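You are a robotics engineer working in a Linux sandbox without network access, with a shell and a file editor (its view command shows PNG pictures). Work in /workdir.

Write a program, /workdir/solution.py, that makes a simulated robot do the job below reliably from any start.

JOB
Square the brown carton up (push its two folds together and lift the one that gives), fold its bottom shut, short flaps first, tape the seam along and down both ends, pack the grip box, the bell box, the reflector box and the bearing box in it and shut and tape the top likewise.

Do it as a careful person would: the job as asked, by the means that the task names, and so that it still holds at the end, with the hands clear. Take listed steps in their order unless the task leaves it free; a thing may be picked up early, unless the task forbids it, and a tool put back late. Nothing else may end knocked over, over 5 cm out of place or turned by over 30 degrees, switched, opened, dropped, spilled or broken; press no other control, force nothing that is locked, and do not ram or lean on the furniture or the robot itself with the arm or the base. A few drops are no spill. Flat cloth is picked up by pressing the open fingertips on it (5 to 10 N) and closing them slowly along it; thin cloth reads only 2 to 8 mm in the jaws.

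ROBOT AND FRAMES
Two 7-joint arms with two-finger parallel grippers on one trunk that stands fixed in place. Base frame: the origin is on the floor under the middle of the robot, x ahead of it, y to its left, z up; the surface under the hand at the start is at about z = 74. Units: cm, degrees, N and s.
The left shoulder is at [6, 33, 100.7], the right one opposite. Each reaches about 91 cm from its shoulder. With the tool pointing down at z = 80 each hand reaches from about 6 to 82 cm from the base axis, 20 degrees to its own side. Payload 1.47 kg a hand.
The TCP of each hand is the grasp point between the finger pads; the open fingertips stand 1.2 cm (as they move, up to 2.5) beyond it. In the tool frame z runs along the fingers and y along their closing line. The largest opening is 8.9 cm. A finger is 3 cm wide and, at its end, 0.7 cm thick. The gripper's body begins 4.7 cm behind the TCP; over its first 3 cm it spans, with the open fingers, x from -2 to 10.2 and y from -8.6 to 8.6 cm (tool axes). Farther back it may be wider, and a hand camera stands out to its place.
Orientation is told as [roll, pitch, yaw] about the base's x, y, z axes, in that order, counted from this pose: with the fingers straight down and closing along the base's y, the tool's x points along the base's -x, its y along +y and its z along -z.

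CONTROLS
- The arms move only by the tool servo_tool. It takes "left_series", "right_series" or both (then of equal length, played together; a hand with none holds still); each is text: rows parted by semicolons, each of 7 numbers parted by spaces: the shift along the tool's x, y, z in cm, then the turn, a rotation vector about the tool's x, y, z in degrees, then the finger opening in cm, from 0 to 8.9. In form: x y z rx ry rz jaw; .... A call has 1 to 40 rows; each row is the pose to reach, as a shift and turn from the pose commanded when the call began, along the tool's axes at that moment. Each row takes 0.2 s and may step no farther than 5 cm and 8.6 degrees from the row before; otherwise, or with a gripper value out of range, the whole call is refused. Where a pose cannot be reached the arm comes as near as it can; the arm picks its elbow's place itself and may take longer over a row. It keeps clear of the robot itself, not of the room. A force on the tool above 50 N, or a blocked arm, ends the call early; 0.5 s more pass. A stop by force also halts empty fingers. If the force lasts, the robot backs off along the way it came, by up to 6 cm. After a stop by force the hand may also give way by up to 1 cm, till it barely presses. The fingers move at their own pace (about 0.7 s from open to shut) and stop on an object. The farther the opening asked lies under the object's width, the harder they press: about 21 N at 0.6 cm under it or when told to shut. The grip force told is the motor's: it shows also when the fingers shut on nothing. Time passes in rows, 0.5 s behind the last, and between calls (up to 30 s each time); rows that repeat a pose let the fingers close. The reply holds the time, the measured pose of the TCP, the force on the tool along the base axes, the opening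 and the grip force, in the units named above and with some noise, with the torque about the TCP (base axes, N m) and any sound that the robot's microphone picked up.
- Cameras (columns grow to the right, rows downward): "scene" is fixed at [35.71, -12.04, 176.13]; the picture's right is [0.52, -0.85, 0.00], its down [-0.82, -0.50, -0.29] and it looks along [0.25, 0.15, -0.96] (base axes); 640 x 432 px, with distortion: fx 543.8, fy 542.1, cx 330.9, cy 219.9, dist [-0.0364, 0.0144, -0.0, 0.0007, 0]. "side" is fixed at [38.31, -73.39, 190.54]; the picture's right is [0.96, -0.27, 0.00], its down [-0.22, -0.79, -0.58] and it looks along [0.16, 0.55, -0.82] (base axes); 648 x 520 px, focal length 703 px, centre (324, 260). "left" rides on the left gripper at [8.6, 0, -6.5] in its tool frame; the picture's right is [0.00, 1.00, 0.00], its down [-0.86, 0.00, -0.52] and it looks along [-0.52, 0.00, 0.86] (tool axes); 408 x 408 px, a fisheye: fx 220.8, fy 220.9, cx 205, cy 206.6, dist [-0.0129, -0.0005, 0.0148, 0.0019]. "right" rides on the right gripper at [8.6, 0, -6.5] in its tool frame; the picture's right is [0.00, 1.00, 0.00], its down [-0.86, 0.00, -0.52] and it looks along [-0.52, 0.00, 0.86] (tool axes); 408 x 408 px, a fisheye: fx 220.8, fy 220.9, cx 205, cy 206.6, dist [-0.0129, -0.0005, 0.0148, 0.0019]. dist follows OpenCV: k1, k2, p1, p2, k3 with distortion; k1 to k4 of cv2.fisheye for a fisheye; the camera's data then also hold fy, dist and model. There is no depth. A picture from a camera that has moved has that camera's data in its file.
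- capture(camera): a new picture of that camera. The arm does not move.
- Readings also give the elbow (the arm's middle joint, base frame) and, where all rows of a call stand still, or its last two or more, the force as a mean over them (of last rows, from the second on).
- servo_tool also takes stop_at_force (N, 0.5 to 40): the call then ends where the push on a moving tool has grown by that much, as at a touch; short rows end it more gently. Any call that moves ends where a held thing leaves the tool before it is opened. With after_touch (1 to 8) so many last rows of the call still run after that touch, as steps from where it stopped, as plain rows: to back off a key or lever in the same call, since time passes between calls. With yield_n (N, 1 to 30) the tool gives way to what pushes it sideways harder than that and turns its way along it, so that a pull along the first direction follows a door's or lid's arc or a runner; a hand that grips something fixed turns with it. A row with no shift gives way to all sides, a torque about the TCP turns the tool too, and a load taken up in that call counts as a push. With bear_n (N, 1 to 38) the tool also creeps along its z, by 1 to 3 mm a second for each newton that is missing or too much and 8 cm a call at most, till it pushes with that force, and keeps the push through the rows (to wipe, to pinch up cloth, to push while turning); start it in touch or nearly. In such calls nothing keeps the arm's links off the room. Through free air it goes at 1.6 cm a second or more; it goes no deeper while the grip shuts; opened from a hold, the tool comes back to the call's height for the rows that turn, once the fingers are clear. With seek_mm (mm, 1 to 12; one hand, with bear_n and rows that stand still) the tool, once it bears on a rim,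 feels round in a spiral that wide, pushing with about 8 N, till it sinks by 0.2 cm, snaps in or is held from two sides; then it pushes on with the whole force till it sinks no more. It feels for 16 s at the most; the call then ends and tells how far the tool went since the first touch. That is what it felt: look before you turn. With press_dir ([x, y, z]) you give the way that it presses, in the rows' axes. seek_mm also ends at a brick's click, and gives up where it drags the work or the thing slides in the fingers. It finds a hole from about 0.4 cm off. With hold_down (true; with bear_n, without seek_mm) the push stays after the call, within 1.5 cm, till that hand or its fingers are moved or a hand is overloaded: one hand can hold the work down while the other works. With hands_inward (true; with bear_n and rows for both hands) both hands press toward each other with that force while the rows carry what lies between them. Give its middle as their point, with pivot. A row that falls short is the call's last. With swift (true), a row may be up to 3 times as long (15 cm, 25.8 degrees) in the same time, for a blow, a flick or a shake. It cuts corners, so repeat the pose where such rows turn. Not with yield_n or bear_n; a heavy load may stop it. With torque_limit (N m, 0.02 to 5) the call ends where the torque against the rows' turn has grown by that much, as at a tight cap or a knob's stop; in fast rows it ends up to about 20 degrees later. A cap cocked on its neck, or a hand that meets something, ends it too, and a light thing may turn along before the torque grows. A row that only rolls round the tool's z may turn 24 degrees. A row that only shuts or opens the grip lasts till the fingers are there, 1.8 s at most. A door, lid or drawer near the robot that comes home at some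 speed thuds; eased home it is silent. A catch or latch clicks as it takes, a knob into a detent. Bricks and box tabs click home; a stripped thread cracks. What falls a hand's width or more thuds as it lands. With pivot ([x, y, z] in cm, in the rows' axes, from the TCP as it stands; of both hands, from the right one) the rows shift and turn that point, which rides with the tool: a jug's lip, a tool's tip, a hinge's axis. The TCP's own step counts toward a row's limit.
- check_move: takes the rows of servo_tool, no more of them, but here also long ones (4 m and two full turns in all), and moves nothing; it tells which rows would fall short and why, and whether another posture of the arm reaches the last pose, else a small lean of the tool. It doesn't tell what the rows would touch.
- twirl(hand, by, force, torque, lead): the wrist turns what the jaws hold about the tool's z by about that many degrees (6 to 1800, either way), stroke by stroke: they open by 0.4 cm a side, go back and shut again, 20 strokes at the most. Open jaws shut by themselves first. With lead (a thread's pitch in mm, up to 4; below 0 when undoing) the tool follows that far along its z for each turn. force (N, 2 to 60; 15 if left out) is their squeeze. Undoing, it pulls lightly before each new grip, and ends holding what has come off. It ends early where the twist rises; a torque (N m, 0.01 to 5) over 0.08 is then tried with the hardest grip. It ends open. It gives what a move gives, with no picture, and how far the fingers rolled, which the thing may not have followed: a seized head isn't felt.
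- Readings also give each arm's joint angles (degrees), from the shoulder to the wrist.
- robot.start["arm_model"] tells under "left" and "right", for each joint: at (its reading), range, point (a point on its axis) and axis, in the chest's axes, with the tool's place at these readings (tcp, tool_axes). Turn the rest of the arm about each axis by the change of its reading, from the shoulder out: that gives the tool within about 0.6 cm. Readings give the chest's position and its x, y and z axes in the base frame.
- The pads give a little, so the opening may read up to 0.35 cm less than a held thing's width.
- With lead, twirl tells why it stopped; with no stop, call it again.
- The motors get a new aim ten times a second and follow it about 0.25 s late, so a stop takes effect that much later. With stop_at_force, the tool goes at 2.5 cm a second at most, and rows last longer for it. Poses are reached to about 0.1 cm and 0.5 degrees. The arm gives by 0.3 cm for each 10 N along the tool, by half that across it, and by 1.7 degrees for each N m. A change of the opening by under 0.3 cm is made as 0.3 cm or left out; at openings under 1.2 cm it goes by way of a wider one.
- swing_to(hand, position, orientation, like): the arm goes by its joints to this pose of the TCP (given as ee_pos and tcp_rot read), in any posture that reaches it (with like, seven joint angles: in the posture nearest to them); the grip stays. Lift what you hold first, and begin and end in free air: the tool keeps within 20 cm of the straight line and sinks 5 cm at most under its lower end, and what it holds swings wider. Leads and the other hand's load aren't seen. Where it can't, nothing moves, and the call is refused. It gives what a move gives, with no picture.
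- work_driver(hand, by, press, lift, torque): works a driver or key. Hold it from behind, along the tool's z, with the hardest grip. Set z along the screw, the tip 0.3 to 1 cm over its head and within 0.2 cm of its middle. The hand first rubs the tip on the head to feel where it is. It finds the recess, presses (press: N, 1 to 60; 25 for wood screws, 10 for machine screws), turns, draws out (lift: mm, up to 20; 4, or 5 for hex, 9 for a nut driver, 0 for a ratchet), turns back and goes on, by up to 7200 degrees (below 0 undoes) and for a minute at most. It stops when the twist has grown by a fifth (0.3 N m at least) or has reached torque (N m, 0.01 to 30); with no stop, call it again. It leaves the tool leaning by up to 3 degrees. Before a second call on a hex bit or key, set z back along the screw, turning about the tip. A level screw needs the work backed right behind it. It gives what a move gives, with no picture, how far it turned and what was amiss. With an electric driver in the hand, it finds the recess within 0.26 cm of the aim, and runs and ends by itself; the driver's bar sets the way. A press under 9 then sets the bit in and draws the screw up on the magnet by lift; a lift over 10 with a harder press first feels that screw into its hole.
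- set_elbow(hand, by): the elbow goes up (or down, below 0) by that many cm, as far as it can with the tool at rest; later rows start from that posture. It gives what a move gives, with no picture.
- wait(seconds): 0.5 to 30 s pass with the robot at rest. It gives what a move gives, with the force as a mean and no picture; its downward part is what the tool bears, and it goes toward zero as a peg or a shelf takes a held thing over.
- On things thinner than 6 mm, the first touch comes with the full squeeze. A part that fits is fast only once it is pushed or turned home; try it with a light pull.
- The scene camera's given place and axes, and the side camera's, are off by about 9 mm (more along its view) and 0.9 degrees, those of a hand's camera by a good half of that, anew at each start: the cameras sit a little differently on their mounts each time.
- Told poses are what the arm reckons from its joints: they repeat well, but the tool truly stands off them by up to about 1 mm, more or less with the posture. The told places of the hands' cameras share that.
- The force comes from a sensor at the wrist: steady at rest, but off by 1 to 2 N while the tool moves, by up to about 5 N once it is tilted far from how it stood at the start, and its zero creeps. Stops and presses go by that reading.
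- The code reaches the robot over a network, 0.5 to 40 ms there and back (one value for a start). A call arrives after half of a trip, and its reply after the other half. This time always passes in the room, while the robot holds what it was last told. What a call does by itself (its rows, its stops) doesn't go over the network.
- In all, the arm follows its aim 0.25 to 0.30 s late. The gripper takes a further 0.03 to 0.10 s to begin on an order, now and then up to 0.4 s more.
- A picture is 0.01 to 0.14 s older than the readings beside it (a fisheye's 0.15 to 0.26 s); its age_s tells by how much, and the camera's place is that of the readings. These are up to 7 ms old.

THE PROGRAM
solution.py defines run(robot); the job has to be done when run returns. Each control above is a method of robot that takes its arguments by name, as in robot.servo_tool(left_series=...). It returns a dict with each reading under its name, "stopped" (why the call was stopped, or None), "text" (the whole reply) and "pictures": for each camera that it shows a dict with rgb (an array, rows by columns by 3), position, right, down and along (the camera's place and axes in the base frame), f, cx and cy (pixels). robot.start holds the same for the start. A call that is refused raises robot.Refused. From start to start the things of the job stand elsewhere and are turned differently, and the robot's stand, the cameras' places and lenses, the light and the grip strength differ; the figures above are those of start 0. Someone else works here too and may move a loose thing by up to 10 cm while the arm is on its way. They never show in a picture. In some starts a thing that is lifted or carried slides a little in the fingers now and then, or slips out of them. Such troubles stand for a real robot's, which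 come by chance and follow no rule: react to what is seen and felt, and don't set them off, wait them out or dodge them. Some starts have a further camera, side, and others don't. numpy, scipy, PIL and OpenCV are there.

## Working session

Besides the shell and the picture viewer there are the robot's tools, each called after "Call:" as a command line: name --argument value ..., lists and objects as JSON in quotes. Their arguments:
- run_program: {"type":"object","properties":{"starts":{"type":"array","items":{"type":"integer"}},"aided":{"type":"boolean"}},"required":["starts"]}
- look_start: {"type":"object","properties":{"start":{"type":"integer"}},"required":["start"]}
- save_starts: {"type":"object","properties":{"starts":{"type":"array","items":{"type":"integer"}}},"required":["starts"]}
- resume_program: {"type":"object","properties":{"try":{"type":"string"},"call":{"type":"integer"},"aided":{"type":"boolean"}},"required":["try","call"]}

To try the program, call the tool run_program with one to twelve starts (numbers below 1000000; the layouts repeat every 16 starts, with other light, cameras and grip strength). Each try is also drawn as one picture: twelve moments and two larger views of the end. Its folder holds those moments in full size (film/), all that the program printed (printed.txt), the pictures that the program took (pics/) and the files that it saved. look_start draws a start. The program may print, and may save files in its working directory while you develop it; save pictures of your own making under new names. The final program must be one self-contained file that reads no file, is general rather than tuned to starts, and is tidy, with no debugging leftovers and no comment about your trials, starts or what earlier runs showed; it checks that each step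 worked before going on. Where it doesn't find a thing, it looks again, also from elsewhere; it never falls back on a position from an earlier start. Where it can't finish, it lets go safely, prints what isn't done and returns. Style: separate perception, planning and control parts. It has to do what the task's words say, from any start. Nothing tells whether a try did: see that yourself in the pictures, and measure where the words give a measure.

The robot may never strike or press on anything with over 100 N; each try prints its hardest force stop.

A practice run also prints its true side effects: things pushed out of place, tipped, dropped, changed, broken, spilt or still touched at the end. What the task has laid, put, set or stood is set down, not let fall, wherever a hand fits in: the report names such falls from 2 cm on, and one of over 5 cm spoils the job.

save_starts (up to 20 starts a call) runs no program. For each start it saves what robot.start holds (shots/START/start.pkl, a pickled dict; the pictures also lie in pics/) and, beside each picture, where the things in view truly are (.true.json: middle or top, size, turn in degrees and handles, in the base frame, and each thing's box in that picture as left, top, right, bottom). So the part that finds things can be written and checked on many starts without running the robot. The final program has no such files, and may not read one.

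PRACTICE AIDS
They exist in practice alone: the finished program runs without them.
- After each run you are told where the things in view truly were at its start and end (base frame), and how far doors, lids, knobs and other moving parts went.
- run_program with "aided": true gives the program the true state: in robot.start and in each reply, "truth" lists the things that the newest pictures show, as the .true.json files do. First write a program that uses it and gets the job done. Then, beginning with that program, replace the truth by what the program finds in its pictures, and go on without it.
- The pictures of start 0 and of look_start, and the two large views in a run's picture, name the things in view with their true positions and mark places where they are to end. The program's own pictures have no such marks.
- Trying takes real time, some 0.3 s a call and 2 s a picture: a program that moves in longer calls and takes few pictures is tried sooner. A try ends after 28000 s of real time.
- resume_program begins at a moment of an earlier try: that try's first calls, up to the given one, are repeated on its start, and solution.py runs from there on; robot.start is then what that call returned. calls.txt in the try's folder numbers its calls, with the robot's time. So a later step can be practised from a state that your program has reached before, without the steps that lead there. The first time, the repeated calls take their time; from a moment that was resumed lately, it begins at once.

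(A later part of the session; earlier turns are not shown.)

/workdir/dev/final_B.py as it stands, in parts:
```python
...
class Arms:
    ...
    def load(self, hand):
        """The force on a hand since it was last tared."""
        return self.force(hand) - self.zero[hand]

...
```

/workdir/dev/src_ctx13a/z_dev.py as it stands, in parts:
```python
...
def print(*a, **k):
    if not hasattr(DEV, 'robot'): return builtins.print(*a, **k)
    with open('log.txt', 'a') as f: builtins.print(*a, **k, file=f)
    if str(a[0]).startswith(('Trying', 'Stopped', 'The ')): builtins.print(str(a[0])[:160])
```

View /workdir/runs/060_start94/film.png

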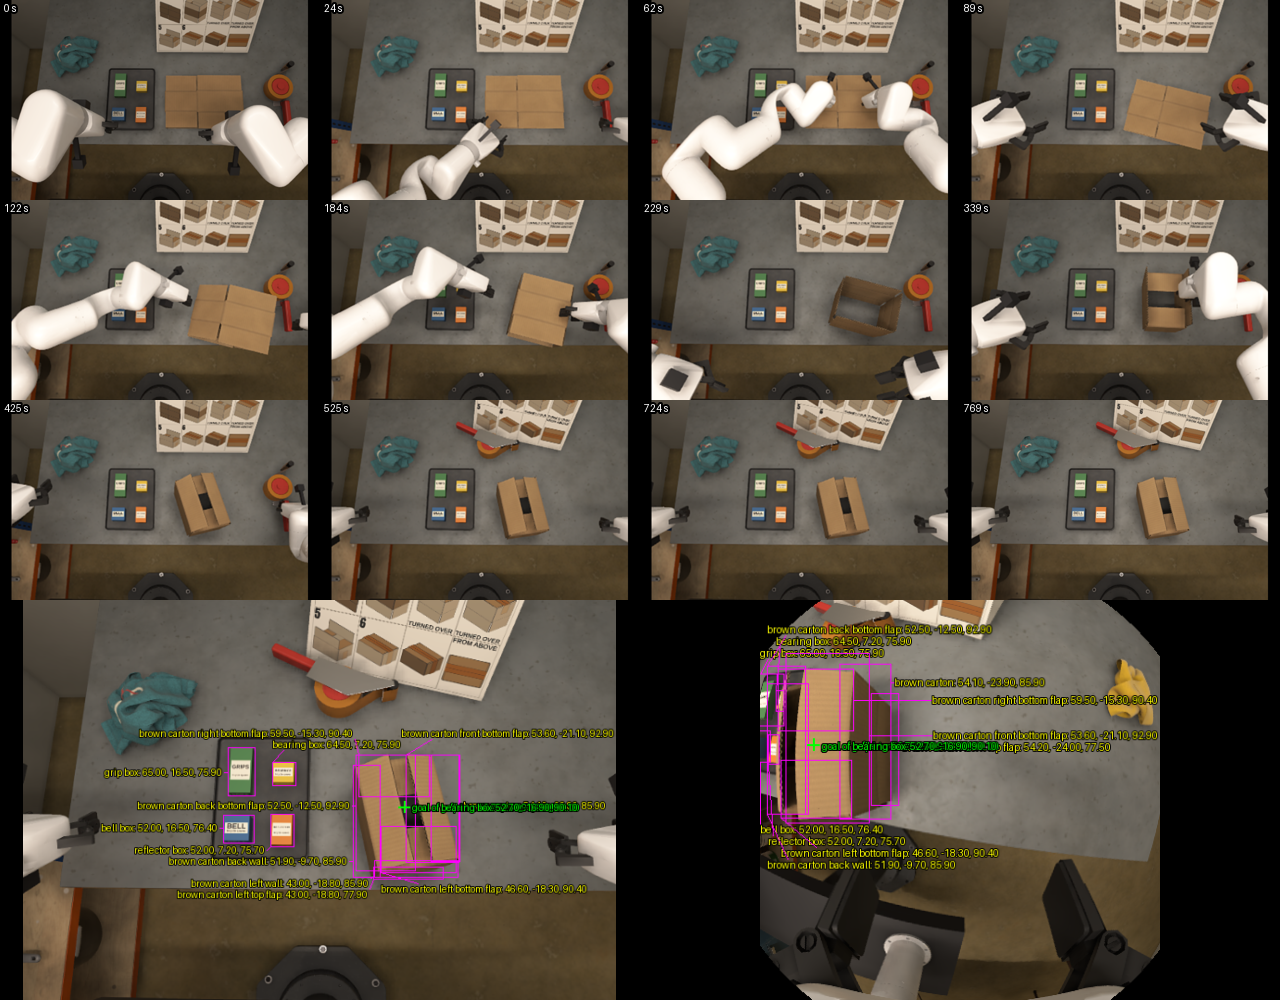

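View /workdir/runs/060_start96/film.png

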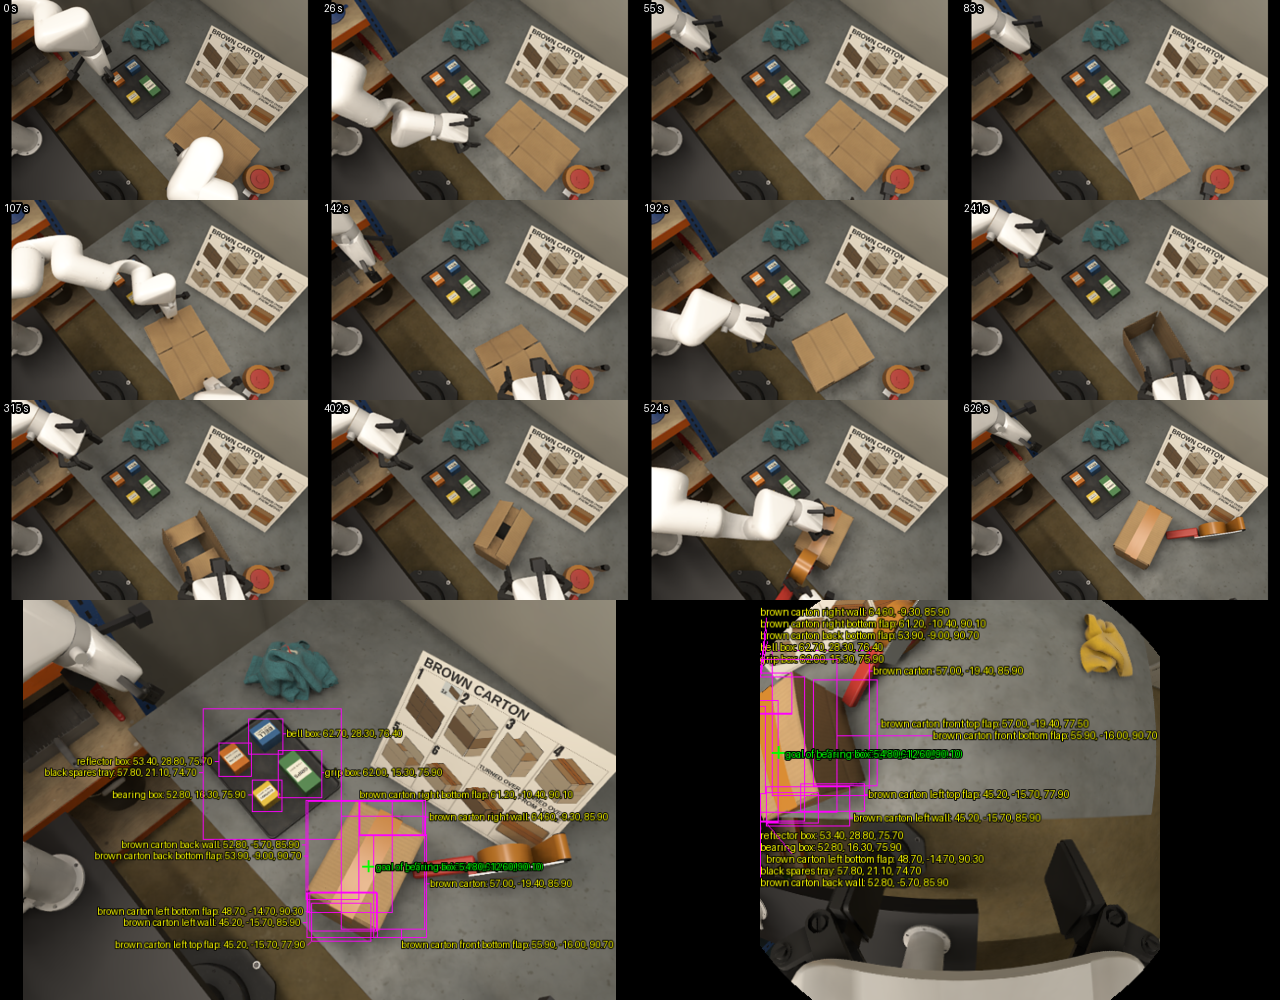

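```bash
cd /workdir; cat dev/pj.py dev/mkstate.py; ls runs/060_start94/pics | tail -50 | tr '\n' ' '; echo; ls runs/060_start96/pics | tail -30 | tr '\n' ' '; tail -32 runs/060_start96/calls.txt | tr '\n' ';'
```

```text
import importlib.util, numpy as np, json, cv2, glob
np.set_printoptions(precision=2,suppress=True,linewidth=170)
def mod(p):
    sp=importlib.util.spec_from_file_location('m',p); m=importlib.util.module_from_spec(sp); sp.loader.exec_module(m); return m
def data(f):
    d=json.load(open(f[:-4]+'.json')); d['rgb']=cv2.imread(f)[...,::-1]; return d
def files(run):
    return [f for f in sorted(glob.glob(f'/workdir/runs/{run}/pics/*.png'),key=lambda f:int(f.split('/')[-1].split('_')[0])) if ('left' in f or 'right' in f) and '/000_' not in f]
def pics(m,fs,mounts,casts):
    out=[]
    for f in fs:
        h='left' if 'left' in f else 'right'; P=m.Picture(data(f),mounts[h],casts.get(h)); casts[h]=P.cast; out.append(P)
    return out
"""state blob for a run of a final build: mk(run, n, calls, carton tuple, **more)"""
exec(open('/workdir/dev/pj.py').read())
import pickle,zlib,base64
def mk(run,n,calls,carton,gun_home=False,**more):
    m=mod('/tmp/new.py'); mounts={h:np.zeros(6) for h in m.HANDS}; casts={}; P=pics(m,files(run)[:8],mounts,casts)
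    fit=m.fit_carton(P[:2],m.FLAT_CARTON.at(m.CARTON_AREA),35,90); c=m.FLAT_CARTON.at(fit.spot.facing(90))
    f2=m.fit_outline(P,c.shape,m.CARTON_TINT,c[:3],[3,3,10],list(mounts.values()))
    B=m.Bench(P[:2],f2.spot); spots={'tape gun':m.fit_gun(P[1:2],m.GUN_AREA,30,180).spot}; B.note_gun(spots['tape gun'],1)
    for b in m.BOXES:
        spots[b.name]=m.fit_box(P[:1]+P[2:5],b,m.BOX_AREA,reach=30).spot; B.note_box(b,spots[b.name])
    B.note_tray(np.median([spots[b.name] for b in m.BOXES],0))
    b=dict(n=n,calls=calls,start={},carton=carton,guesses=[carton],spots={k:v[:] for k,v in spots.items()},work=carton[:3],mounts=mounts,casts=casts,
      aim={h:(np.zeros(3),np.eye(3),0) for h in m.HANDS},edge=B.edge,coloured=B.coloured,layers={k:(h,d<=0) for k,(h,d) in B.layers.items()},gun_home=gun_home and spots['tape gun'][:],**more)
    open(f'/workdir/runs/{run}/state_{n:02d}.txt','wb').write(base64.b64encode(zlib.compress(pickle.dumps(b)))); print(spots['tape gun'])
259_right.json 259_right.png 265_left.json 265_left.png 266_right.json 266_right.png 270_right.json 270_right.png 276_right.json 276_right.png 281_right.json 281_right.png 287_right.json 287_right.png 291_right.json 291_right.png 298_right.json 298_right.png 302_right.json 302_right.png 308_right.json 308_right.png 313_right.json 313_right.png 319_right.json 319_right.png 323_right.json 323_right.png 330_right.json 330_right.png 334_right.json 334_right.png 340_right.json 340_right.png 345_right.json 345_right.png 351_right.json 351_right.png 355_right.json 355_right.png 361_right.json 361_right.png 366_right.json 366_right.png 372_right.json 372_right.png 376_right.json 376_right.png 382_right.json 382_right.png 
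294_right.json 294_right.png 302_right.json 302_right.png 304_right.json 304_right.png 314_left.json 314_left.png 315_right.json 315_right.png 319_right.json 319_right.png 323_right.json 323_right.png 328_right.json 328_right.png 332_right.json 332_right.png 337_left.json 337_left.png 338_right.json 338_right.png 343_left.json 343_left.png 344_right.json 344_right.png 350_left.json 350_left.png 351_right.json 351_right.png 276 572.5 s servo_tool;277 574.4 s swing_to;278 577.4 s servo_tool;279 577.4 s capture;280 581.1 s servo_tool;281 582.3 s swing_to;282 585.1 s servo_tool;283 585.1 s capture;284 588.8 s servo_tool;285 590.5 s swing_to;286 593.3 s servo_tool;287 593.3 s capture;288 597.1 s servo_tool;289 599.2 s swing_to;290 601.7 s swing_to;291 603.9 s servo_tool;292 603.9 s capture;293 604.0 s capture;294 607.4 s servo_tool;295 608.4 s swing_to;296 609.3 s swing_to;297 611.3 s servo_tool;298 611.3 s capture;299 611.4 s capture;300 614.8 s servo_tool;301 615.7 s swing_to;302 616.8 s swing_to;303 619.7 s servo_tool;304 619.8 s capture;305 619.8 s capture;306 623.9 s servo_tool;307 625.7 s servo_tool;
```

```bash
cd /workdir; cat > /tmp/mm.py <<'EOF'
import sys,cv2,glob,numpy as np,json
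def mont(run,lo,hi,cols=4,sc=0.75,out='/tmp/m.png',cam='right'):
    fs=[f for f in sorted(glob.glob(f'/workdir/runs/{run}/pics/*_{cam}.png')) if lo<=int(f.split('/')[-1].split('_')[0])<=hi]
    ims=[]
    for f in fs:
        im=cv2.resize(cv2.imread(f),None,fx=sc,fy=sc); d=json.load(open(f[:-4]+'.json'))
        cv2.putText(im,f.split('/')[-1][:-4]+' '+str(np.round(d['position']).astype(int).tolist()),(3,14),0,0.45,(0,255,255),1); ims.append(im)
    while len(ims)%cols: ims.append(ims[0]*0)
    cv2.imwrite(out,np.vstack([np.hstack(ims[i:i+cols]) for i in range(0,len(ims),cols)]))
if __name__=='__main__': mont(sys.argv[1],int(sys.argv[2]),int(sys.argv[3]),out=sys.argv[4] if len(sys.argv)>4 else '/tmp/m.png')
EOF
python /tmp/mm.py 060_start96 290 323 /tmp/m1.png; ls runs/060_start94/pics/*png | sed 's/.*\///' | tr '\n' ' ' | cut -c1-900; sed -n '245,276p' runs/060_start96/calls.txt | tr '\n' ';'; echo; sed -n '175,225p' runs/060_start94/calls.txt | tr '\n' ';'; sed -n '/^# The right hand takes the gun/,/^def pick_plan/p' dev/src/e_plan.py
```

```text
000_left.png 000_right.png 000_scene.png 000_side.png 007_left.png 008_right.png 014_left.png 017_left.png 019_left.png 026_right.png 028_right.png 031_right.png 038_left.png 039_right.png 056_left.png 057_right.png 064_left.png 065_right.png 084_left.png 085_right.png 092_left.png 093_right.png 112_left.png 113_right.png 119_left.png 120_right.png 134_left.png 135_right.png 141_left.png 142_right.png 156_left.png 157_right.png 162_right.png 174_left.png 175_right.png 181_left.png 182_right.png 195_left.png 196_right.png 200_right.png 205_right.png 211_right.png 213_left.png 221_right.png 235_left.png 236_right.png 240_right.png 244_right.png 249_right.png 253_right.png 258_left.png 259_right.png 265_left.png 266_right.png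 270_right.png 276_right.png 281_right.png 287_right.png 291_right.png 298_right.png 302_right.png 308_right.png 313_right.png 319_right.png 323_right.png 330_right.png
245 519.5 s capture;246 521.0 s servo_tool;247 521.1 s capture;248 522.7 s servo_tool;249 522.7 s capture;250 524.3 s servo_tool;251 524.4 s capture;252 526.0 s servo_tool;253 529.2 s servo_tool;254 530.8 s servo_tool;255 532.4 s servo_tool;256 534.4 s servo_tool;257 536.1 s servo_tool;258 538.7 s servo_tool;259 538.8 s capture;260 541.6 s servo_tool;261 541.6 s capture;262 543.2 s servo_tool;263 551.6 s servo_tool;264 553.6 s servo_tool;265 555.9 s servo_tool;266 557.5 s servo_tool;267 559.1 s swing_to;268 561.2 s swing_to;269 563.2 s servo_tool;270 563.2 s capture;271 563.3 s capture;272 566.1 s servo_tool;273 567.9 s swing_to;274 570.5 s servo_tool;275 570.5 s capture;276 572.5 s servo_tool;
175 433.9 s capture;176 438.2 s servo_tool;177 441.2 s servo_tool;178 442.4 s servo_tool;179 443.4 s servo_tool;180 447.6 s servo_tool;181 449.0 s servo_tool;182 449.0 s capture;183 453.9 s servo_tool;184 454.7 s servo_tool;185 456.3 s servo_tool;186 457.9 s servo_tool;187 460.9 s servo_tool;188 463.9 s servo_tool;189 465.9 s servo_tool;190 468.0 s servo_tool;191 470.4 s servo_tool;192 472.8 s swing_to;193 476.3 s swing_to;194 478.4 s servo_tool;195 478.5 s capture;196 478.6 s capture;197 481.5 s servo_tool;198 483.4 s swing_to;199 486.2 s servo_tool;200 486.2 s capture;201 488.1 s servo_tool;202 489.9 s swing_to;203 493.4 s servo_tool;204 493.4 s capture;205 496.7 s servo_tool;206 498.0 s swing_to;207 500.9 s servo_tool;208 501.0 s capture;209 504.8 s servo_tool;210 507.2 s swing_to;211 510.2 s servo_tool;212 510.3 s capture;213 513.8 s servo_tool;214 515.9 s swing_to;215 518.4 s swing_to;216 520.6 s servo_tool;217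 520.6 s capture;218 520.7 s capture;219 524.0 s servo_tool;220 525.0 s swing_to;221 526.0 s swing_to;222 527.9 s servo_tool;223 528.0 s capture;224 528.0 s capture;225 531.8 s servo_tool;# The right hand takes the gun by the front of its handle and at a slant, which gives the pads most leverage.
GRASP = Pose(vec(4.6, 0, 3.1), axes_from(-Z, X) @ rot(Y, 25), 0.0)
GUN_POINTS = np.array([(x + r * cos(a), y + r * sin(a), z) for x, y, r in ((*HUB[:2], ROLL_RADIUS), (*ROLLER[:2], 1.2))
                       for a in range(0, 360, 45) for z in (0, GUN_HEIGHT)])
FIRST_PITCH, LAST_PITCHES = 72, (28, 34, 40)
HELD_GUN = (GUN_POINTS - GRASP.p) @ GRASP.R


def holding(axes, point, place):
    """The hand's pose when the gun has these axes and this point of it is at that place."""
    return Pose(place + axes @ (GRASP.p - point), axes @ GRASP.R, 0.0)


def slipped(pose, slip):
    """The hand's pose that makes up for the gun's slip: its shift and its pitch, in its own axes."""
    axes = pose.R @ GRASP.R.T @ rot(Y, -slip[3])
    return Pose(pose.p - axes @ slip[:3], axes @ GRASP.R, pose.jaw)


def rolling_axes(pitch):
    """The gun's axes as it is drawn along x, its handle leading and pitch degrees up."""
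    return axes_from(Y, -X * cos(pitch) - Z * sin(pitch))


def gun_plans():
    """Takes the gun and tips it up about the rim of its roller; held flat, it would twist out of the pads."""
    def plan(swivel, share):
        turn = turn_between(np.eye(3), rot(Z, 180 + swivel) @ rolling_axes(35))
        foot, tipping = level(ROLLER), []
        for k in np.linspace(0, share, 17):
            axes = turned(np.eye(3), k * turn)
            rise = ROLLER_RADIUS * math.hypot(*axes[2, :2]) - 0.2 * (k > 0)
            tipping.append(holding(axes, foot, foot + Z * (TABLE + rise)))
        grasp = tipping[0]._replace(jaw=5.0)
        return one('right', over=[shifted(grasp, -16 * grasp.R[:, 2])], near=[shifted(grasp, -5 * grasp.R[:, 2])],
                   down=[grasp], tip=tipping, away=[shifted(tipping[-1], 9 * Z - 3 * X)])

    return [plan(swivel, share) for swivel, share in ((0, 0.75), (-15, 0.72), (15, 0.75), (-30, 0.68), (-45, 0.66),
                                                      (-30, 0.6))]


Station = namedtuple('Station', 'centre normal pitch push')


def tape_track(top, last_pitch):
    """The roller's stations in four stretches: up the far end, along the seam, off its edge and down the near end.

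    It pushes less on the ends, where more would prise the gun out of the jaws.
    """
    def station(along, height, angle, pitch, push):
        normal = vec(sin(angle), 0, cos(angle))
        return Station(vec(along, 0, top - 0.5 + height) + 1.8 * normal, normal, pitch, push)

    end = LONG / 2 - 0.25
    first = [station(-end, height, -90, FIRST_PITCH, 5.2) for height in np.linspace(-5, 0, 7)]
    first += [station(-end, 0, angle, FIRST_PITCH, 5.8) for angle in (-65, -40, -20)]
    first += [station(along, 0, 0, FIRST_PITCH, 7.5) for along in (-end, -8, -6, -4)]
    seam = [station(along, 0, 0, np.interp(along, (-4, 8), (FIRST_PITCH, last_pitch)), 6.5)
            for along in range(-2, 9, 2)]
    edge = [station(along, 0, 0, last_pitch, 6.0) for along in (9, 11.8)]
    edge += [station(end + 0.9, -0.1, 90, last_pitch, 0)]
    last = [station(end - 0.1, height, 90, last_pitch, 5.2) for height in np.linspace(-0.3, -5.1, 7)]
    return first, seam, edge, last


def roller_pose(centre, pitch):
    return holding(rolling_axes(pitch), ROLLER, centre)


def roller_give(pitch):
    """How far the arm lets the roller give for each newton; most of it is the wrist's turning."""
    across = np.cross(Y, rolling_axes(pitch) @ (ROLLER - GRASP.p))
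    return 0.03 * np.eye(3) + 5e-4 * np.outer(across, across)


def tape_plans(top):
    def plan(last_pitch):
        track = sum(tape_track(top, last_pitch), [])
        start, end = track[0].centre - 1.5 * X, track[-1].centre + 1.5 * X
        beside = vec(0, 17, top + 6)
        return one('right', beside=[roller_pose(beside, pitch) for pitch in (last_pitch, FIRST_PITCH)],
                   near=[roller_pose(place, FIRST_PITCH) for place in (vec(start[0], 0, top + 8), start)],
                   roll=[roller_pose(station.centre, station.pitch) for station in track],
                   away=[roller_pose(end, last_pitch), roller_pose(vec(end[0], 0, top + 4), last_pitch)])

    return [plan(pitch) for pitch in LAST_PITCHES]


# The hand fits in only near the carton's middle, so a box that belongs at an end is set down there and pushed on.
# The tall bell box stays in the middle, out of the short flaps' way.
Slot = namedtuple('Slot', 'set_at across home')
SLOTS = {'grip box': Slot((-1.3, -1.6, -1.9), 0.3, -7.3), 'bell box': Slot((0.2, 0.7, -0.3, 1.2, -0.8), -3.6, None),
         'reflector box': Slot((1.8, 1.5, 2.1), 3.0, 7.2), 'bearing box': Slot((0, 0.5, -0.5, 1.0, -1.0), 3.0, None)}
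FLARE = 54


def box_pose(box, tilt, floor, jaw):
    """The hand on a box, in the box's frame: the jaws close along y and the fingers tilt toward x."""
    R = leaning(-X, tilt, X)
    return Pose(Z * (floor + box.size[2] - 0.8) - (finger_length(box.size[1]) - 0.9) * R[:, 2], R, jaw)


def pick_plan(box, tilt, spot, toward, aside, lean):
```

View /tmp/m1.png

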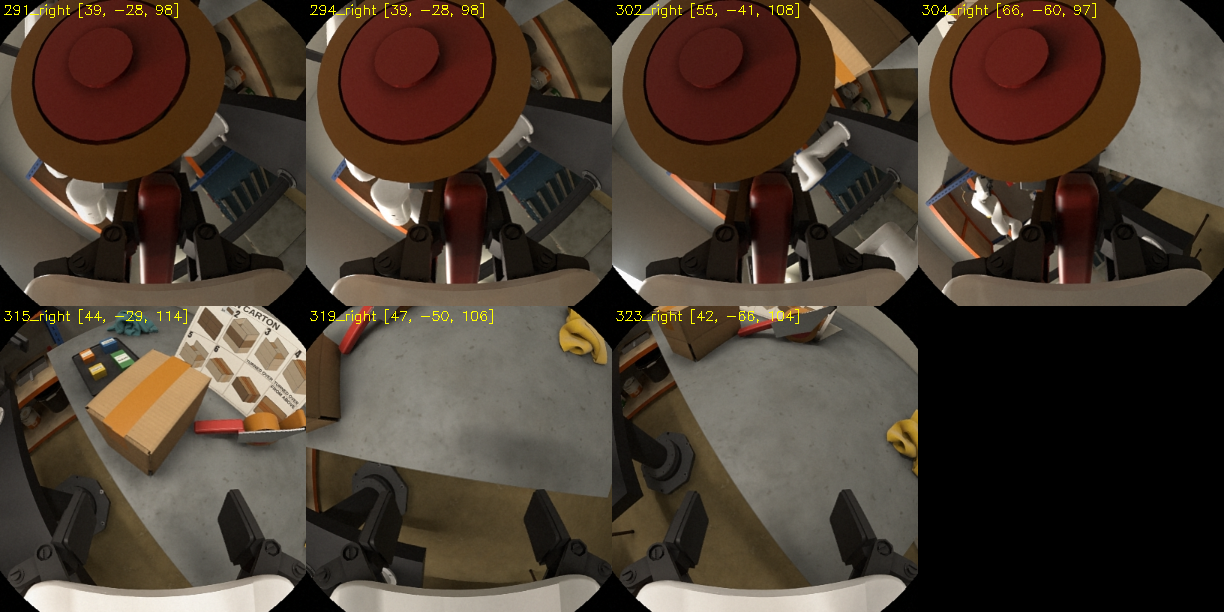

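```bash
cd /workdir; cat > solution.py <<'EOF'
def run(robot):
    print(robot.start['text'][:1500])
    for cam in ('scene','right'):
        r=robot.capture(camera=cam)
        print([ (t['name'],t.get('handles'),t.get('centre'),t.get('yaw'),t.get('tilt')) for t in r.get('truth',[]) if 'gun' in t['name']])
EOF
```

```text
(no output)
```

Call:
resume_program --try "060_start96" --call 262 --aided true

```text
start 96: the program ran to its end; ended at 543 s after 2 calls; force stops 0; side effects: none; picture: runs/061_start96/film.png
truly, at the start (base frame, cm): brown carton middle [63.5, -15.2, 74.2], turned -87.0 degrees; grip box middle [62.0, 15.3, 75.9], turned 177.0 degrees; brown carton inside top [59.3, -15.4, 81.3], turned -87.0 degrees; bell box middle [62.7, 28.3, 76.4], turned 177.0 degrees; reflector box middle [53.4, 28.8, 75.7], turned 177.0 degrees; bearing box middle [52.8, 16.3, 75.9], turned 177.0 degrees; brown carton back bottom flap middle [55.9, -29.6, 75.1], turned to 0.0 degrees (shut 90.0, open 0.0); brown carton front bottom flap middle [55.2, -15.6, 74.2], turned to 0.0 degrees (shut 90.0, open 0.0); brown carton right bottom flap middle [56.4, -32.6, 74.4], turned to -0.0 degrees (shut 90.0, open 0.0); brown carton left bottom flap middle [55.4, -12.6, 74.8], turned to 0.0 degrees (shut 90.0, open 0.0); black spares tray middle [57.8, 21.1, 74.7], turned 177.0 degrees; brown carton back wall middle [64.2, -29.2, 75.1], turned to 178.0 degrees (shut 90.0, open 0.0); brown carton left wall middle [63.4, -12.2, 74.8], turned to 2.0 degrees (shut 90.0, open 0.0); brown carton back top flap middle [72.6, -28.8, 75.1], turned to 0.0 degrees (shut 90.0, open 0.0); red tape gun middle [62.0, -46.3, 76.9], turned 7.0 degrees;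 brown carton right top flap middle [72.4, -31.8, 74.4], turned to -0.0 degrees (shut 90.0, open 0.0)
truly, at the end (base frame, cm): brown carton middle [57.0, -19.4, 85.9], turned 18.0 degrees; grip box middle [62.0, 15.3, 75.9], turned 177.0 degrees; brown carton inside top [54.8, -12.6, 90.1], turned 18.0 degrees; bell box middle [62.7, 28.3, 76.4], turned 177.0 degrees; reflector box middle [53.4, 28.8, 75.7], turned 177.0 degrees; bearing box middle [52.8, 16.3, 75.9], turned 177.0 degrees; red tape gun middle [75.6, -28.4, 78.9], turned -41.0 degrees; brown carton front bottom flap middle [55.9, -16.0, 90.7], turned to 90.3 degrees (shut 90.0, open 0.0); brown carton front top flap middle [57.0, -19.4, 77.5], turned to 0.3 degrees (shut 90.0, open 0.0); yellow duster middle [81.8, -77.4, 76.0], its own corners [[87.6, -74.2, 74.1], [91.5, -82.0, 74.1], [82.2, -74.8, 78.7], [76.0, -70.0, 74.1]], 21% lying open; brown carton left bottom flap middle [48.7, -14.7, 90.3], turned to 90.0 degrees (shut 90.0, open 0.0); brown carton back bottom flap middle [53.9, -9.0, 90.7], turned to 90.3 degrees (shut 90.0, open 0.0); brown carton left wall middle [45.2, -15.7, 85.9], turned to 88.7 degrees (shut 90.0, open 0.0); brown carton back wall middle [52.8, -5.7, 85.9], turned to 91.3 degrees (shut 90.0, open 0.0); black spares tray middle [57.8, 21.1, 74.7], turned 177.0 degrees; brown carton right bottom flap middle [61.2, -10.4, 90.1], turned to 93.6 degrees (shut 90.0, open 0.0)
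truly, parts that move: brown carton back bottom flap turns from 90 (shut) to 0 (open) degrees: 0 at the start, 0 to 90.4 on the way, 90.3 at the end; brown carton front bottom flap turns from 90 (shut) to 0 (open) degrees: 0 at the start, -0.3 to 90.4 on the way, 90.3 at the end; brown carton right bottom flap turns from 90 (shut) to 0 (open) degrees: -0 at the start, -0 to 154.4 on the way, 93.6 at the end; brown carton left bottom flap turns from 90 (shut) to 0 (open) degrees: 0 at the start, 0 to 138.8 on the way, 90 at the end; brown carton back wall turns from 90 (shut) to 0 (open) degrees: 178 at the start, 45 to 178 on the way, 91.3 at the end; brown carton left wall turns from 90 (shut) to 0 (open) degrees: 2 at the start, 2 to 135 on the way, 88.7 at the end; brown carton back top flap turns from 90 (shut) to 0 (open) degrees: 0 at the start, -1.7 to 0.9 on the way, 0.9 at the end; brown carton right top flap turns from 90 (shut) to 0 (open) degrees: -0 at the start, -0 to -0 on the way, -0 at the end
clock: 543.2
left_ee_pos: [48.29, 22.37, 113.45]
left_tcp_rot: [0.0, 47.9, 132.0]
left_wrist_force: [0.2, -0.3, -0.2]
left_wrist_torque: [0.02, 0.07, 0.06]
left_gripper_width: 5.95
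left_grip_force: 0.1
left_joint angles: [43.4, -41.4, -32.2, 139.0, 10.4, 37.9, -43.5]
left_elbow: [-3.71, 46.09, 125.61]
right_ee_pos: [60.04, -51.49, 93.33]
right_tcp_rot: [-57.2, -15.0, 158.9]
right_wrist_force: [-0.4, 1.3, -1.9]
right_wrist_torque: [0.15, -0.09, -0.03]
right_gripper_width: 0.0
right_grip_force: 22.5
right_joint angles: [-24.5, 42.5, -21.6, 76.6, 60.8, 102.9, -24.5]
right_elbow: [26.5, -44.5, 118.99]
left joints allow a turn about the tool's z of: [180.0, -250.0]
right joints allow a turn about the tool's z of: [200.0, -150.0]
chest position: [0.01, -0.0, 100.7]
chest axes: [[1.0, 0.0, 0.0], [0.0, 1.0, 0.0], [0.0, 0.0, 1.0]]
stopped in row 4 (right hand): the held thing left the tool; the commanded pose is now the measured one
[('red tape gun', [[68.6, -22.3, 77.2]], [75.7, -28.4, 79.0], -41.0, 90)]
[('red tape gun', [[68.6, -22.3, 77.2]], [75.7, -28.4, 78.9], -41.0, 90)]
```

Call:
resume_program --try "060_start96" --call 263 --aided true

```text
start 96: the program ran to its end; ended at 554 s after 2 calls; force stops 0; side effects: tape gun is still touched; picture: runs/062_start96/film.png
truly, at the start (base frame, cm): brown carton middle [63.5, -15.2, 74.2], turned -87.0 degrees; grip box middle [62.0, 15.3, 75.9], turned 177.0 degrees; brown carton inside top [59.3, -15.4, 81.3], turned -87.0 degrees; bell box middle [62.7, 28.3, 76.4], turned 177.0 degrees; reflector box middle [53.4, 28.8, 75.7], turned 177.0 degrees; bearing box middle [52.8, 16.3, 75.9], turned 177.0 degrees; brown carton back bottom flap middle [55.9, -29.6, 75.1], turned to 0.0 degrees (shut 90.0, open 0.0); brown carton front bottom flap middle [55.2, -15.6, 74.2], turned to 0.0 degrees (shut 90.0, open 0.0); brown carton right bottom flap middle [56.4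, -32.6, 74.4], turned to -0.0 degrees (shut 90.0, open 0.0); brown carton left bottom flap middle [55.4, -12.6, 74.8], turned to 0.0 degrees (shut 90.0, open 0.0); black spares tray middle [57.8, 21.1, 74.7], turned 177.0 degrees; brown carton back wall middle [64.2, -29.2, 75.1], turned to 178.0 degrees (shut 90.0, open 0.0); brown carton left wall middle [63.4, -12.2, 74.8], turned to 2.0 degrees (shut 90.0, open 0.0); brown carton back top flap middle [72.6, -28.8, 75.1], turned to 0.0 degrees (shut 90.0, open 0.0); red tape gun middle [62.0, -46.3, 76.9], turned 7.0 degrees; brown carton right top flap middle [72.4, -31.8, 74.4], turned to -0.0 degrees (shut 90.0, open 0.0)
truly, at the end (base frame, cm): brown carton middle [57.0, -19.5, 85.9], turned 18.0 degrees; grip box middle [62.0, 15.3, 75.9], turned 177.0 degrees; brown carton inside top [54.8, -12.7, 90.1], turned 18.0 degrees; bell box middle [62.7, 28.3, 76.4], turned 177.0 degrees; reflector box middle [53.4, 28.8, 75.7], turned 177.0 degrees; bearing box middle [52.8, 16.3, 75.9], turned 177.0 degrees; red tape gun middle [64.3, -47.8, 76.9], turned 8.0 degrees; brown carton front top flap middle [57.0, -19.5, 77.5], turned to 0.3 degrees (shut 90.0, open 0.0); yellow duster middle [81.8, -77.4, 76.0], its own corners [[87.6, -74.2, 74.1], [91.5, -82.0, 74.1], [82.2, -74.8, 78.7], [76.0, -70.0, 74.1]], 21% lying open; brown carton front bottom flap middle [55.9, -16.1, 90.7], turned to 90.3 degrees (shut 90.0, open 0.0); brown carton left top flap middle [45.3, -15.8, 77.9], turned to 0.0 degrees (shut 90.0, open 0.0); brown carton left wall middle [45.3, -15.8, 85.9], turned to 88.7 degrees (shut 90.0, open 0.0); brown carton back bottom flap middle [54.0, -9.2, 90.7], turned to 90.3 degrees (shut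 90.0, open 0.0); brown carton left bottom flap middle [48.7, -14.7, 90.3], turned to 90.1 degrees (shut 90.0, open 0.0); brown carton back wall middle [52.9, -5.8, 85.9], turned to 91.3 degrees (shut 90.0, open 0.0); black spares tray middle [57.8, 21.1, 74.7], turned 177.0 degrees
truly, parts that move: brown carton back bottom flap turns from 90 (shut) to 0 (open) degrees: 0 at the start, 0 to 90.3 on the way, 90.3 at the end; brown carton front bottom flap turns from 90 (shut) to 0 (open) degrees: 0 at the start, 0 to 90.3 on the way, 90.3 at the end; brown carton right bottom flap turns from 90 (shut) to 0 (open) degrees: -0 at the start, -0 to -0 on the way, -0 at the end; brown carton left bottom flap turns from 90 (shut) to 0 (open) degrees: 0 at the start, 0 to 90.1 on the way, 90.1 at the end; brown carton back wall turns from 90 (shut) to 0 (open) degrees: 178 at the start, 91.3 to 178 on the way, 91.3 at the end; brown carton left wall turns from 90 (shut) to 0 (open) degrees: 2 at the start, 2 to 88.7 on the way, 88.7 at the end; brown carton back top flap turns from 90 (shut) to 0 (open) degrees: 0 at the start, 0 to 0 on the way, 0 at the end; brown carton right top flap turns from 90 (shut) to 0 (open) degrees: -0 at the start, -0 to -0 on the way, -0 at the end
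clock: 553.7
left_ee_pos: [48.29, 22.36, 113.45]
left_tcp_rot: [0.0, 47.9, 132.0]
left_wrist_force: [0.2, -0.2, -0.1]
left_wrist_torque: [0.01, 0.07, 0.04]
left_gripper_width: 5.95
left_grip_force: 0.1
left_joint angles: [43.4, -41.4, -32.2, 138.9, 10.4, 37.9, -43.5]
left_elbow: [-3.71, 45.99, 125.61]
right_ee_pos: [60.02, -50.09, 77.1]
right_tcp_rot: [-0.1, 25.8, -172.6]
right_wrist_force: [-1.5, 0.1, -2.5]
right_wrist_torque: [-0.14, -0.17, 0.0]
right_gripper_width: 2.21
right_grip_force: 28.2
right_joint angles: [-19.2, 27.9, 3.7, 122.0, 53.0, 10.6, -74.5]
right_elbow: [23.4, -38.7, 124.19]
left joints allow a turn about the tool's z of: [180.0, -250.0]
right joints allow a turn about the tool's z of: [260.0, -190.0]
chest position: [0.01, -0.0, 100.7]
chest axes: [[1.0, 0.0, 0.0], [0.0, 1.0, 0.0], [0.0, 0.0, 1.0]]
stopped in row 4 (right hand): the force on the tool changed by as much as was asked; the commanded pose now lies on the row's line, as far along as the tool got
[('red tape gun', [[55.3, -50.8, 76.9]], [64.3, -47.8, 76.9], 8.0, 0)]
[('red tape gun', [[55.3, -50.8, 76.9]], [64.3, -47.8, 76.9], 8.0, 0)]
```

```bash
cd /workdir; python dev/mk3.py final >/dev/null; sed -n '/def way(self/,$p' dev/src/e_plan.py; grep -n -i "gun\|HUB\|ROLL" dev/src/b_model.py dev/src/c_see.py dev/src/g_eyes.py | cut -c1-170; sed -n '/^def gun_blocks/,/^Box\|^class Box/p' dev/src/b_model.py
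```

```text
    def way(self, start, goal, outline, bend, ignore=()):
        """Spots by which a thing with this outline is slid and turned from start to goal, clear of other things."""
        shares = np.linspace(0, 1, 16)[:, None]
        ways = [start + shares ** [late, late, 1] * np.subtract(goal, start) + np.sin(np.pi * shares) * bend * aside
                for late in (1, 3, 0.4) for aside in (0 * Y, -Y, Y, -X, X)]
        costs = [(self.crowding(outline, way, ignore) + self.overhang(outline, way)).sum() + 0.15 * i
                 for i, way in enumerate(ways)]
        return [Spot(*spot) for spot in ways[np.argmin(costs)]]
dev/src/b_model.py:154:def gun_blocks(x, y, yaw):
dev/src/b_model.py:155:    """The red parts of the tape gun as it lies on its side: the handle, about x, y, and the hub of the roll."""
dev/src/b_model.py:157:    hub = [block(HUB - 0.2 * Z, heading(a), heading(a + 90), (HUB_RADIUS, HUB_RADIUS / 5, 0.2))
dev/src/b_model.py:159:    return placed(handle + hub, rot(Z, yaw), vec(x, y, TABLE))
dev/src/b_model.py:162:def upturned_gun_blocks(x, y, yaw):
dev/src/b_model.py:163:    """The red parts of the gun as it lies on its other side, where its frame hides all but a sliver of the hub."""
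dev/src/b_model.py:165:    hub = [block(vec(HUB[0], -4 - depth, 5.2), X, Y, (half, depth, 0.1)) for half, depth in ((3, 0.4), (1.9, 1.05))]
dev/src/b_model.py:166:    return placed(handle + hub, rot(Z, yaw), vec(x, y, TABLE))
dev/src/b_model.py:169:HUB, HUB_RADIUS, ROLL_RADIUS = vec(13.0, 2.6, 5.2), 3.7, 5.35
dev/src/b_model.py:170:ROLLER, ROLLER_RADIUS = vec(23.1, -3.3, 2.9), 1.2
dev/src/b_model.py:171:HANDLE_END, HANDLE_WIDTH, GUN_HEIGHT = vec(7.1, 0, 4.1), 2.2, 5.8
dev/src/b_model.py:172:GUN_DISCS = [(x, 0, 1.4) for x in range(-5, 8, 2)] + [(*HUB[:2], ROLL_RADIUS), (7.5, 3, 1.8), (20, -1.2, 2),
dev/src/b_model.py:173:                                                      (*ROLLER[:2], 1.5)]
dev/src/b_model.py:174:GUN_OUTLINE = np.array([vec(x, y, TABLE) + r * heading(a) for x, y, r in GUN_DISCS for a in range(0, 360, 45)])
dev/src/b_model.py:177:GUN_TINT, GLARING_GUN_TINT = Tint(3, 11, (0.35, 1.0)), Tint(3, 11, (0.12, 1.0))
dev/src/c_see.py:260:def fit_gun(pictures, near, reach=12, turn=48, sides=(1,)):
dev/src/c_see.py:261:    """Fits the gun on one of these sides, 1 for hub up and -1 for hub down; the values end with that side.
dev/src/c_see.py:267:        fit = find_shape(pictures, gun_blocks if side > 0 else upturned_gun_blocks, GUN_TINT, near, reach, turn,
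dev/src/c_see.py:301:    """How the gun in a hand lies off its grasp: its shift and its pitch about the pads, both in its own axes.
dev/src/c_see.py:303:    The outline of its hub tells, or the end of its handle if the hub is out of sight.
dev/src/c_see.py:312:        start, ways = (eye - grasp.p - values[:3]) @ R + grasp.p - HUB, rays @ R
dev/src/c_see.py:313:        return np.r_[np.linalg.norm(start - ways * (start[2] / ways[:, 2:]), axis=1) - HUB_RADIUS, values[1:3] / 5]
dev/src/c_see.py:317:    mask = cv2.morphologyEx(picture.mask(GLARING_GUN_TINT).astype(np.uint8), cv2.MORPH_OPEN, np.ones((5, 5)))
dev/src/c_see.py:328:    raise Failed('the tape gun is not seen in the hand')
dev/src/c_see.py:388:    def note_gun(self, spot, side):
dev/src/c_see.py:390:                 for x, y, r in GUN_DISCS]
dev/src/c_see.py:391:        self.note('tape gun', GUN_HEIGHT, np.any(discs, 0))
def gun_blocks(x, y, yaw):
    """The red parts of the tape gun as it lies on its side: the handle, about x, y, and the hub of the roll."""
    handle = [block(vec(0.6, 0, 2.9), X, Y, (6.5, 1.1, 1.2))]
    hub = [block(HUB - 0.2 * Z, heading(a), heading(a + 90), (HUB_RADIUS, HUB_RADIUS / 5, 0.2))
           for a in np.arange(8) * 22.5]
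    return placed(handle + hub, rot(Z, yaw), vec(x, y, TABLE))


def upturned_gun_blocks(x, y, yaw):
    """The red parts of the gun as it lies on its other side, where its frame hides all but a sliver of the hub."""
    handle = [block(vec(-0.4, 0, 2.1), X, Y, (5.5, 1.1, 1.2))]
    hub = [block(vec(HUB[0], -4 - depth, 5.2), X, Y, (half, depth, 0.1)) for half, depth in ((3, 0.4), (1.9, 1.05))]
    return placed(handle + hub, rot(Z, yaw), vec(x, y, TABLE))


HUB, HUB_RADIUS, ROLL_RADIUS = vec(13.0, 2.6, 5.2), 3.7, 5.35
ROLLER, ROLLER_RADIUS = vec(23.1, -3.3, 2.9), 1.2
HANDLE_END, HANDLE_WIDTH, GUN_HEIGHT = vec(7.1, 0, 4.1), 2.2, 5.8
GUN_DISCS = [(x, 0, 1.4) for x in range(-5, 8, 2)] + [(*HUB[:2], ROLL_RADIUS), (7.5, 3, 1.8), (20, -1.2, 2),
                                                      (*ROLLER[:2], 1.5)]
GUN_OUTLINE = np.array([vec(x, y, TABLE) + r * heading(a) for x, y, r in GUN_DISCS for a in range(0, 360, 45)])

CARTON_TINT = Tint(31, 5, (0.27, 0.6), 1.35)
GUN_TINT, GLARING_GUN_TINT = Tint(3, 11, (0.35, 1.0)), Tint(3, 11, (0.12, 1.0))


class Box(namedtuple('Box', 'name size tint')):
```

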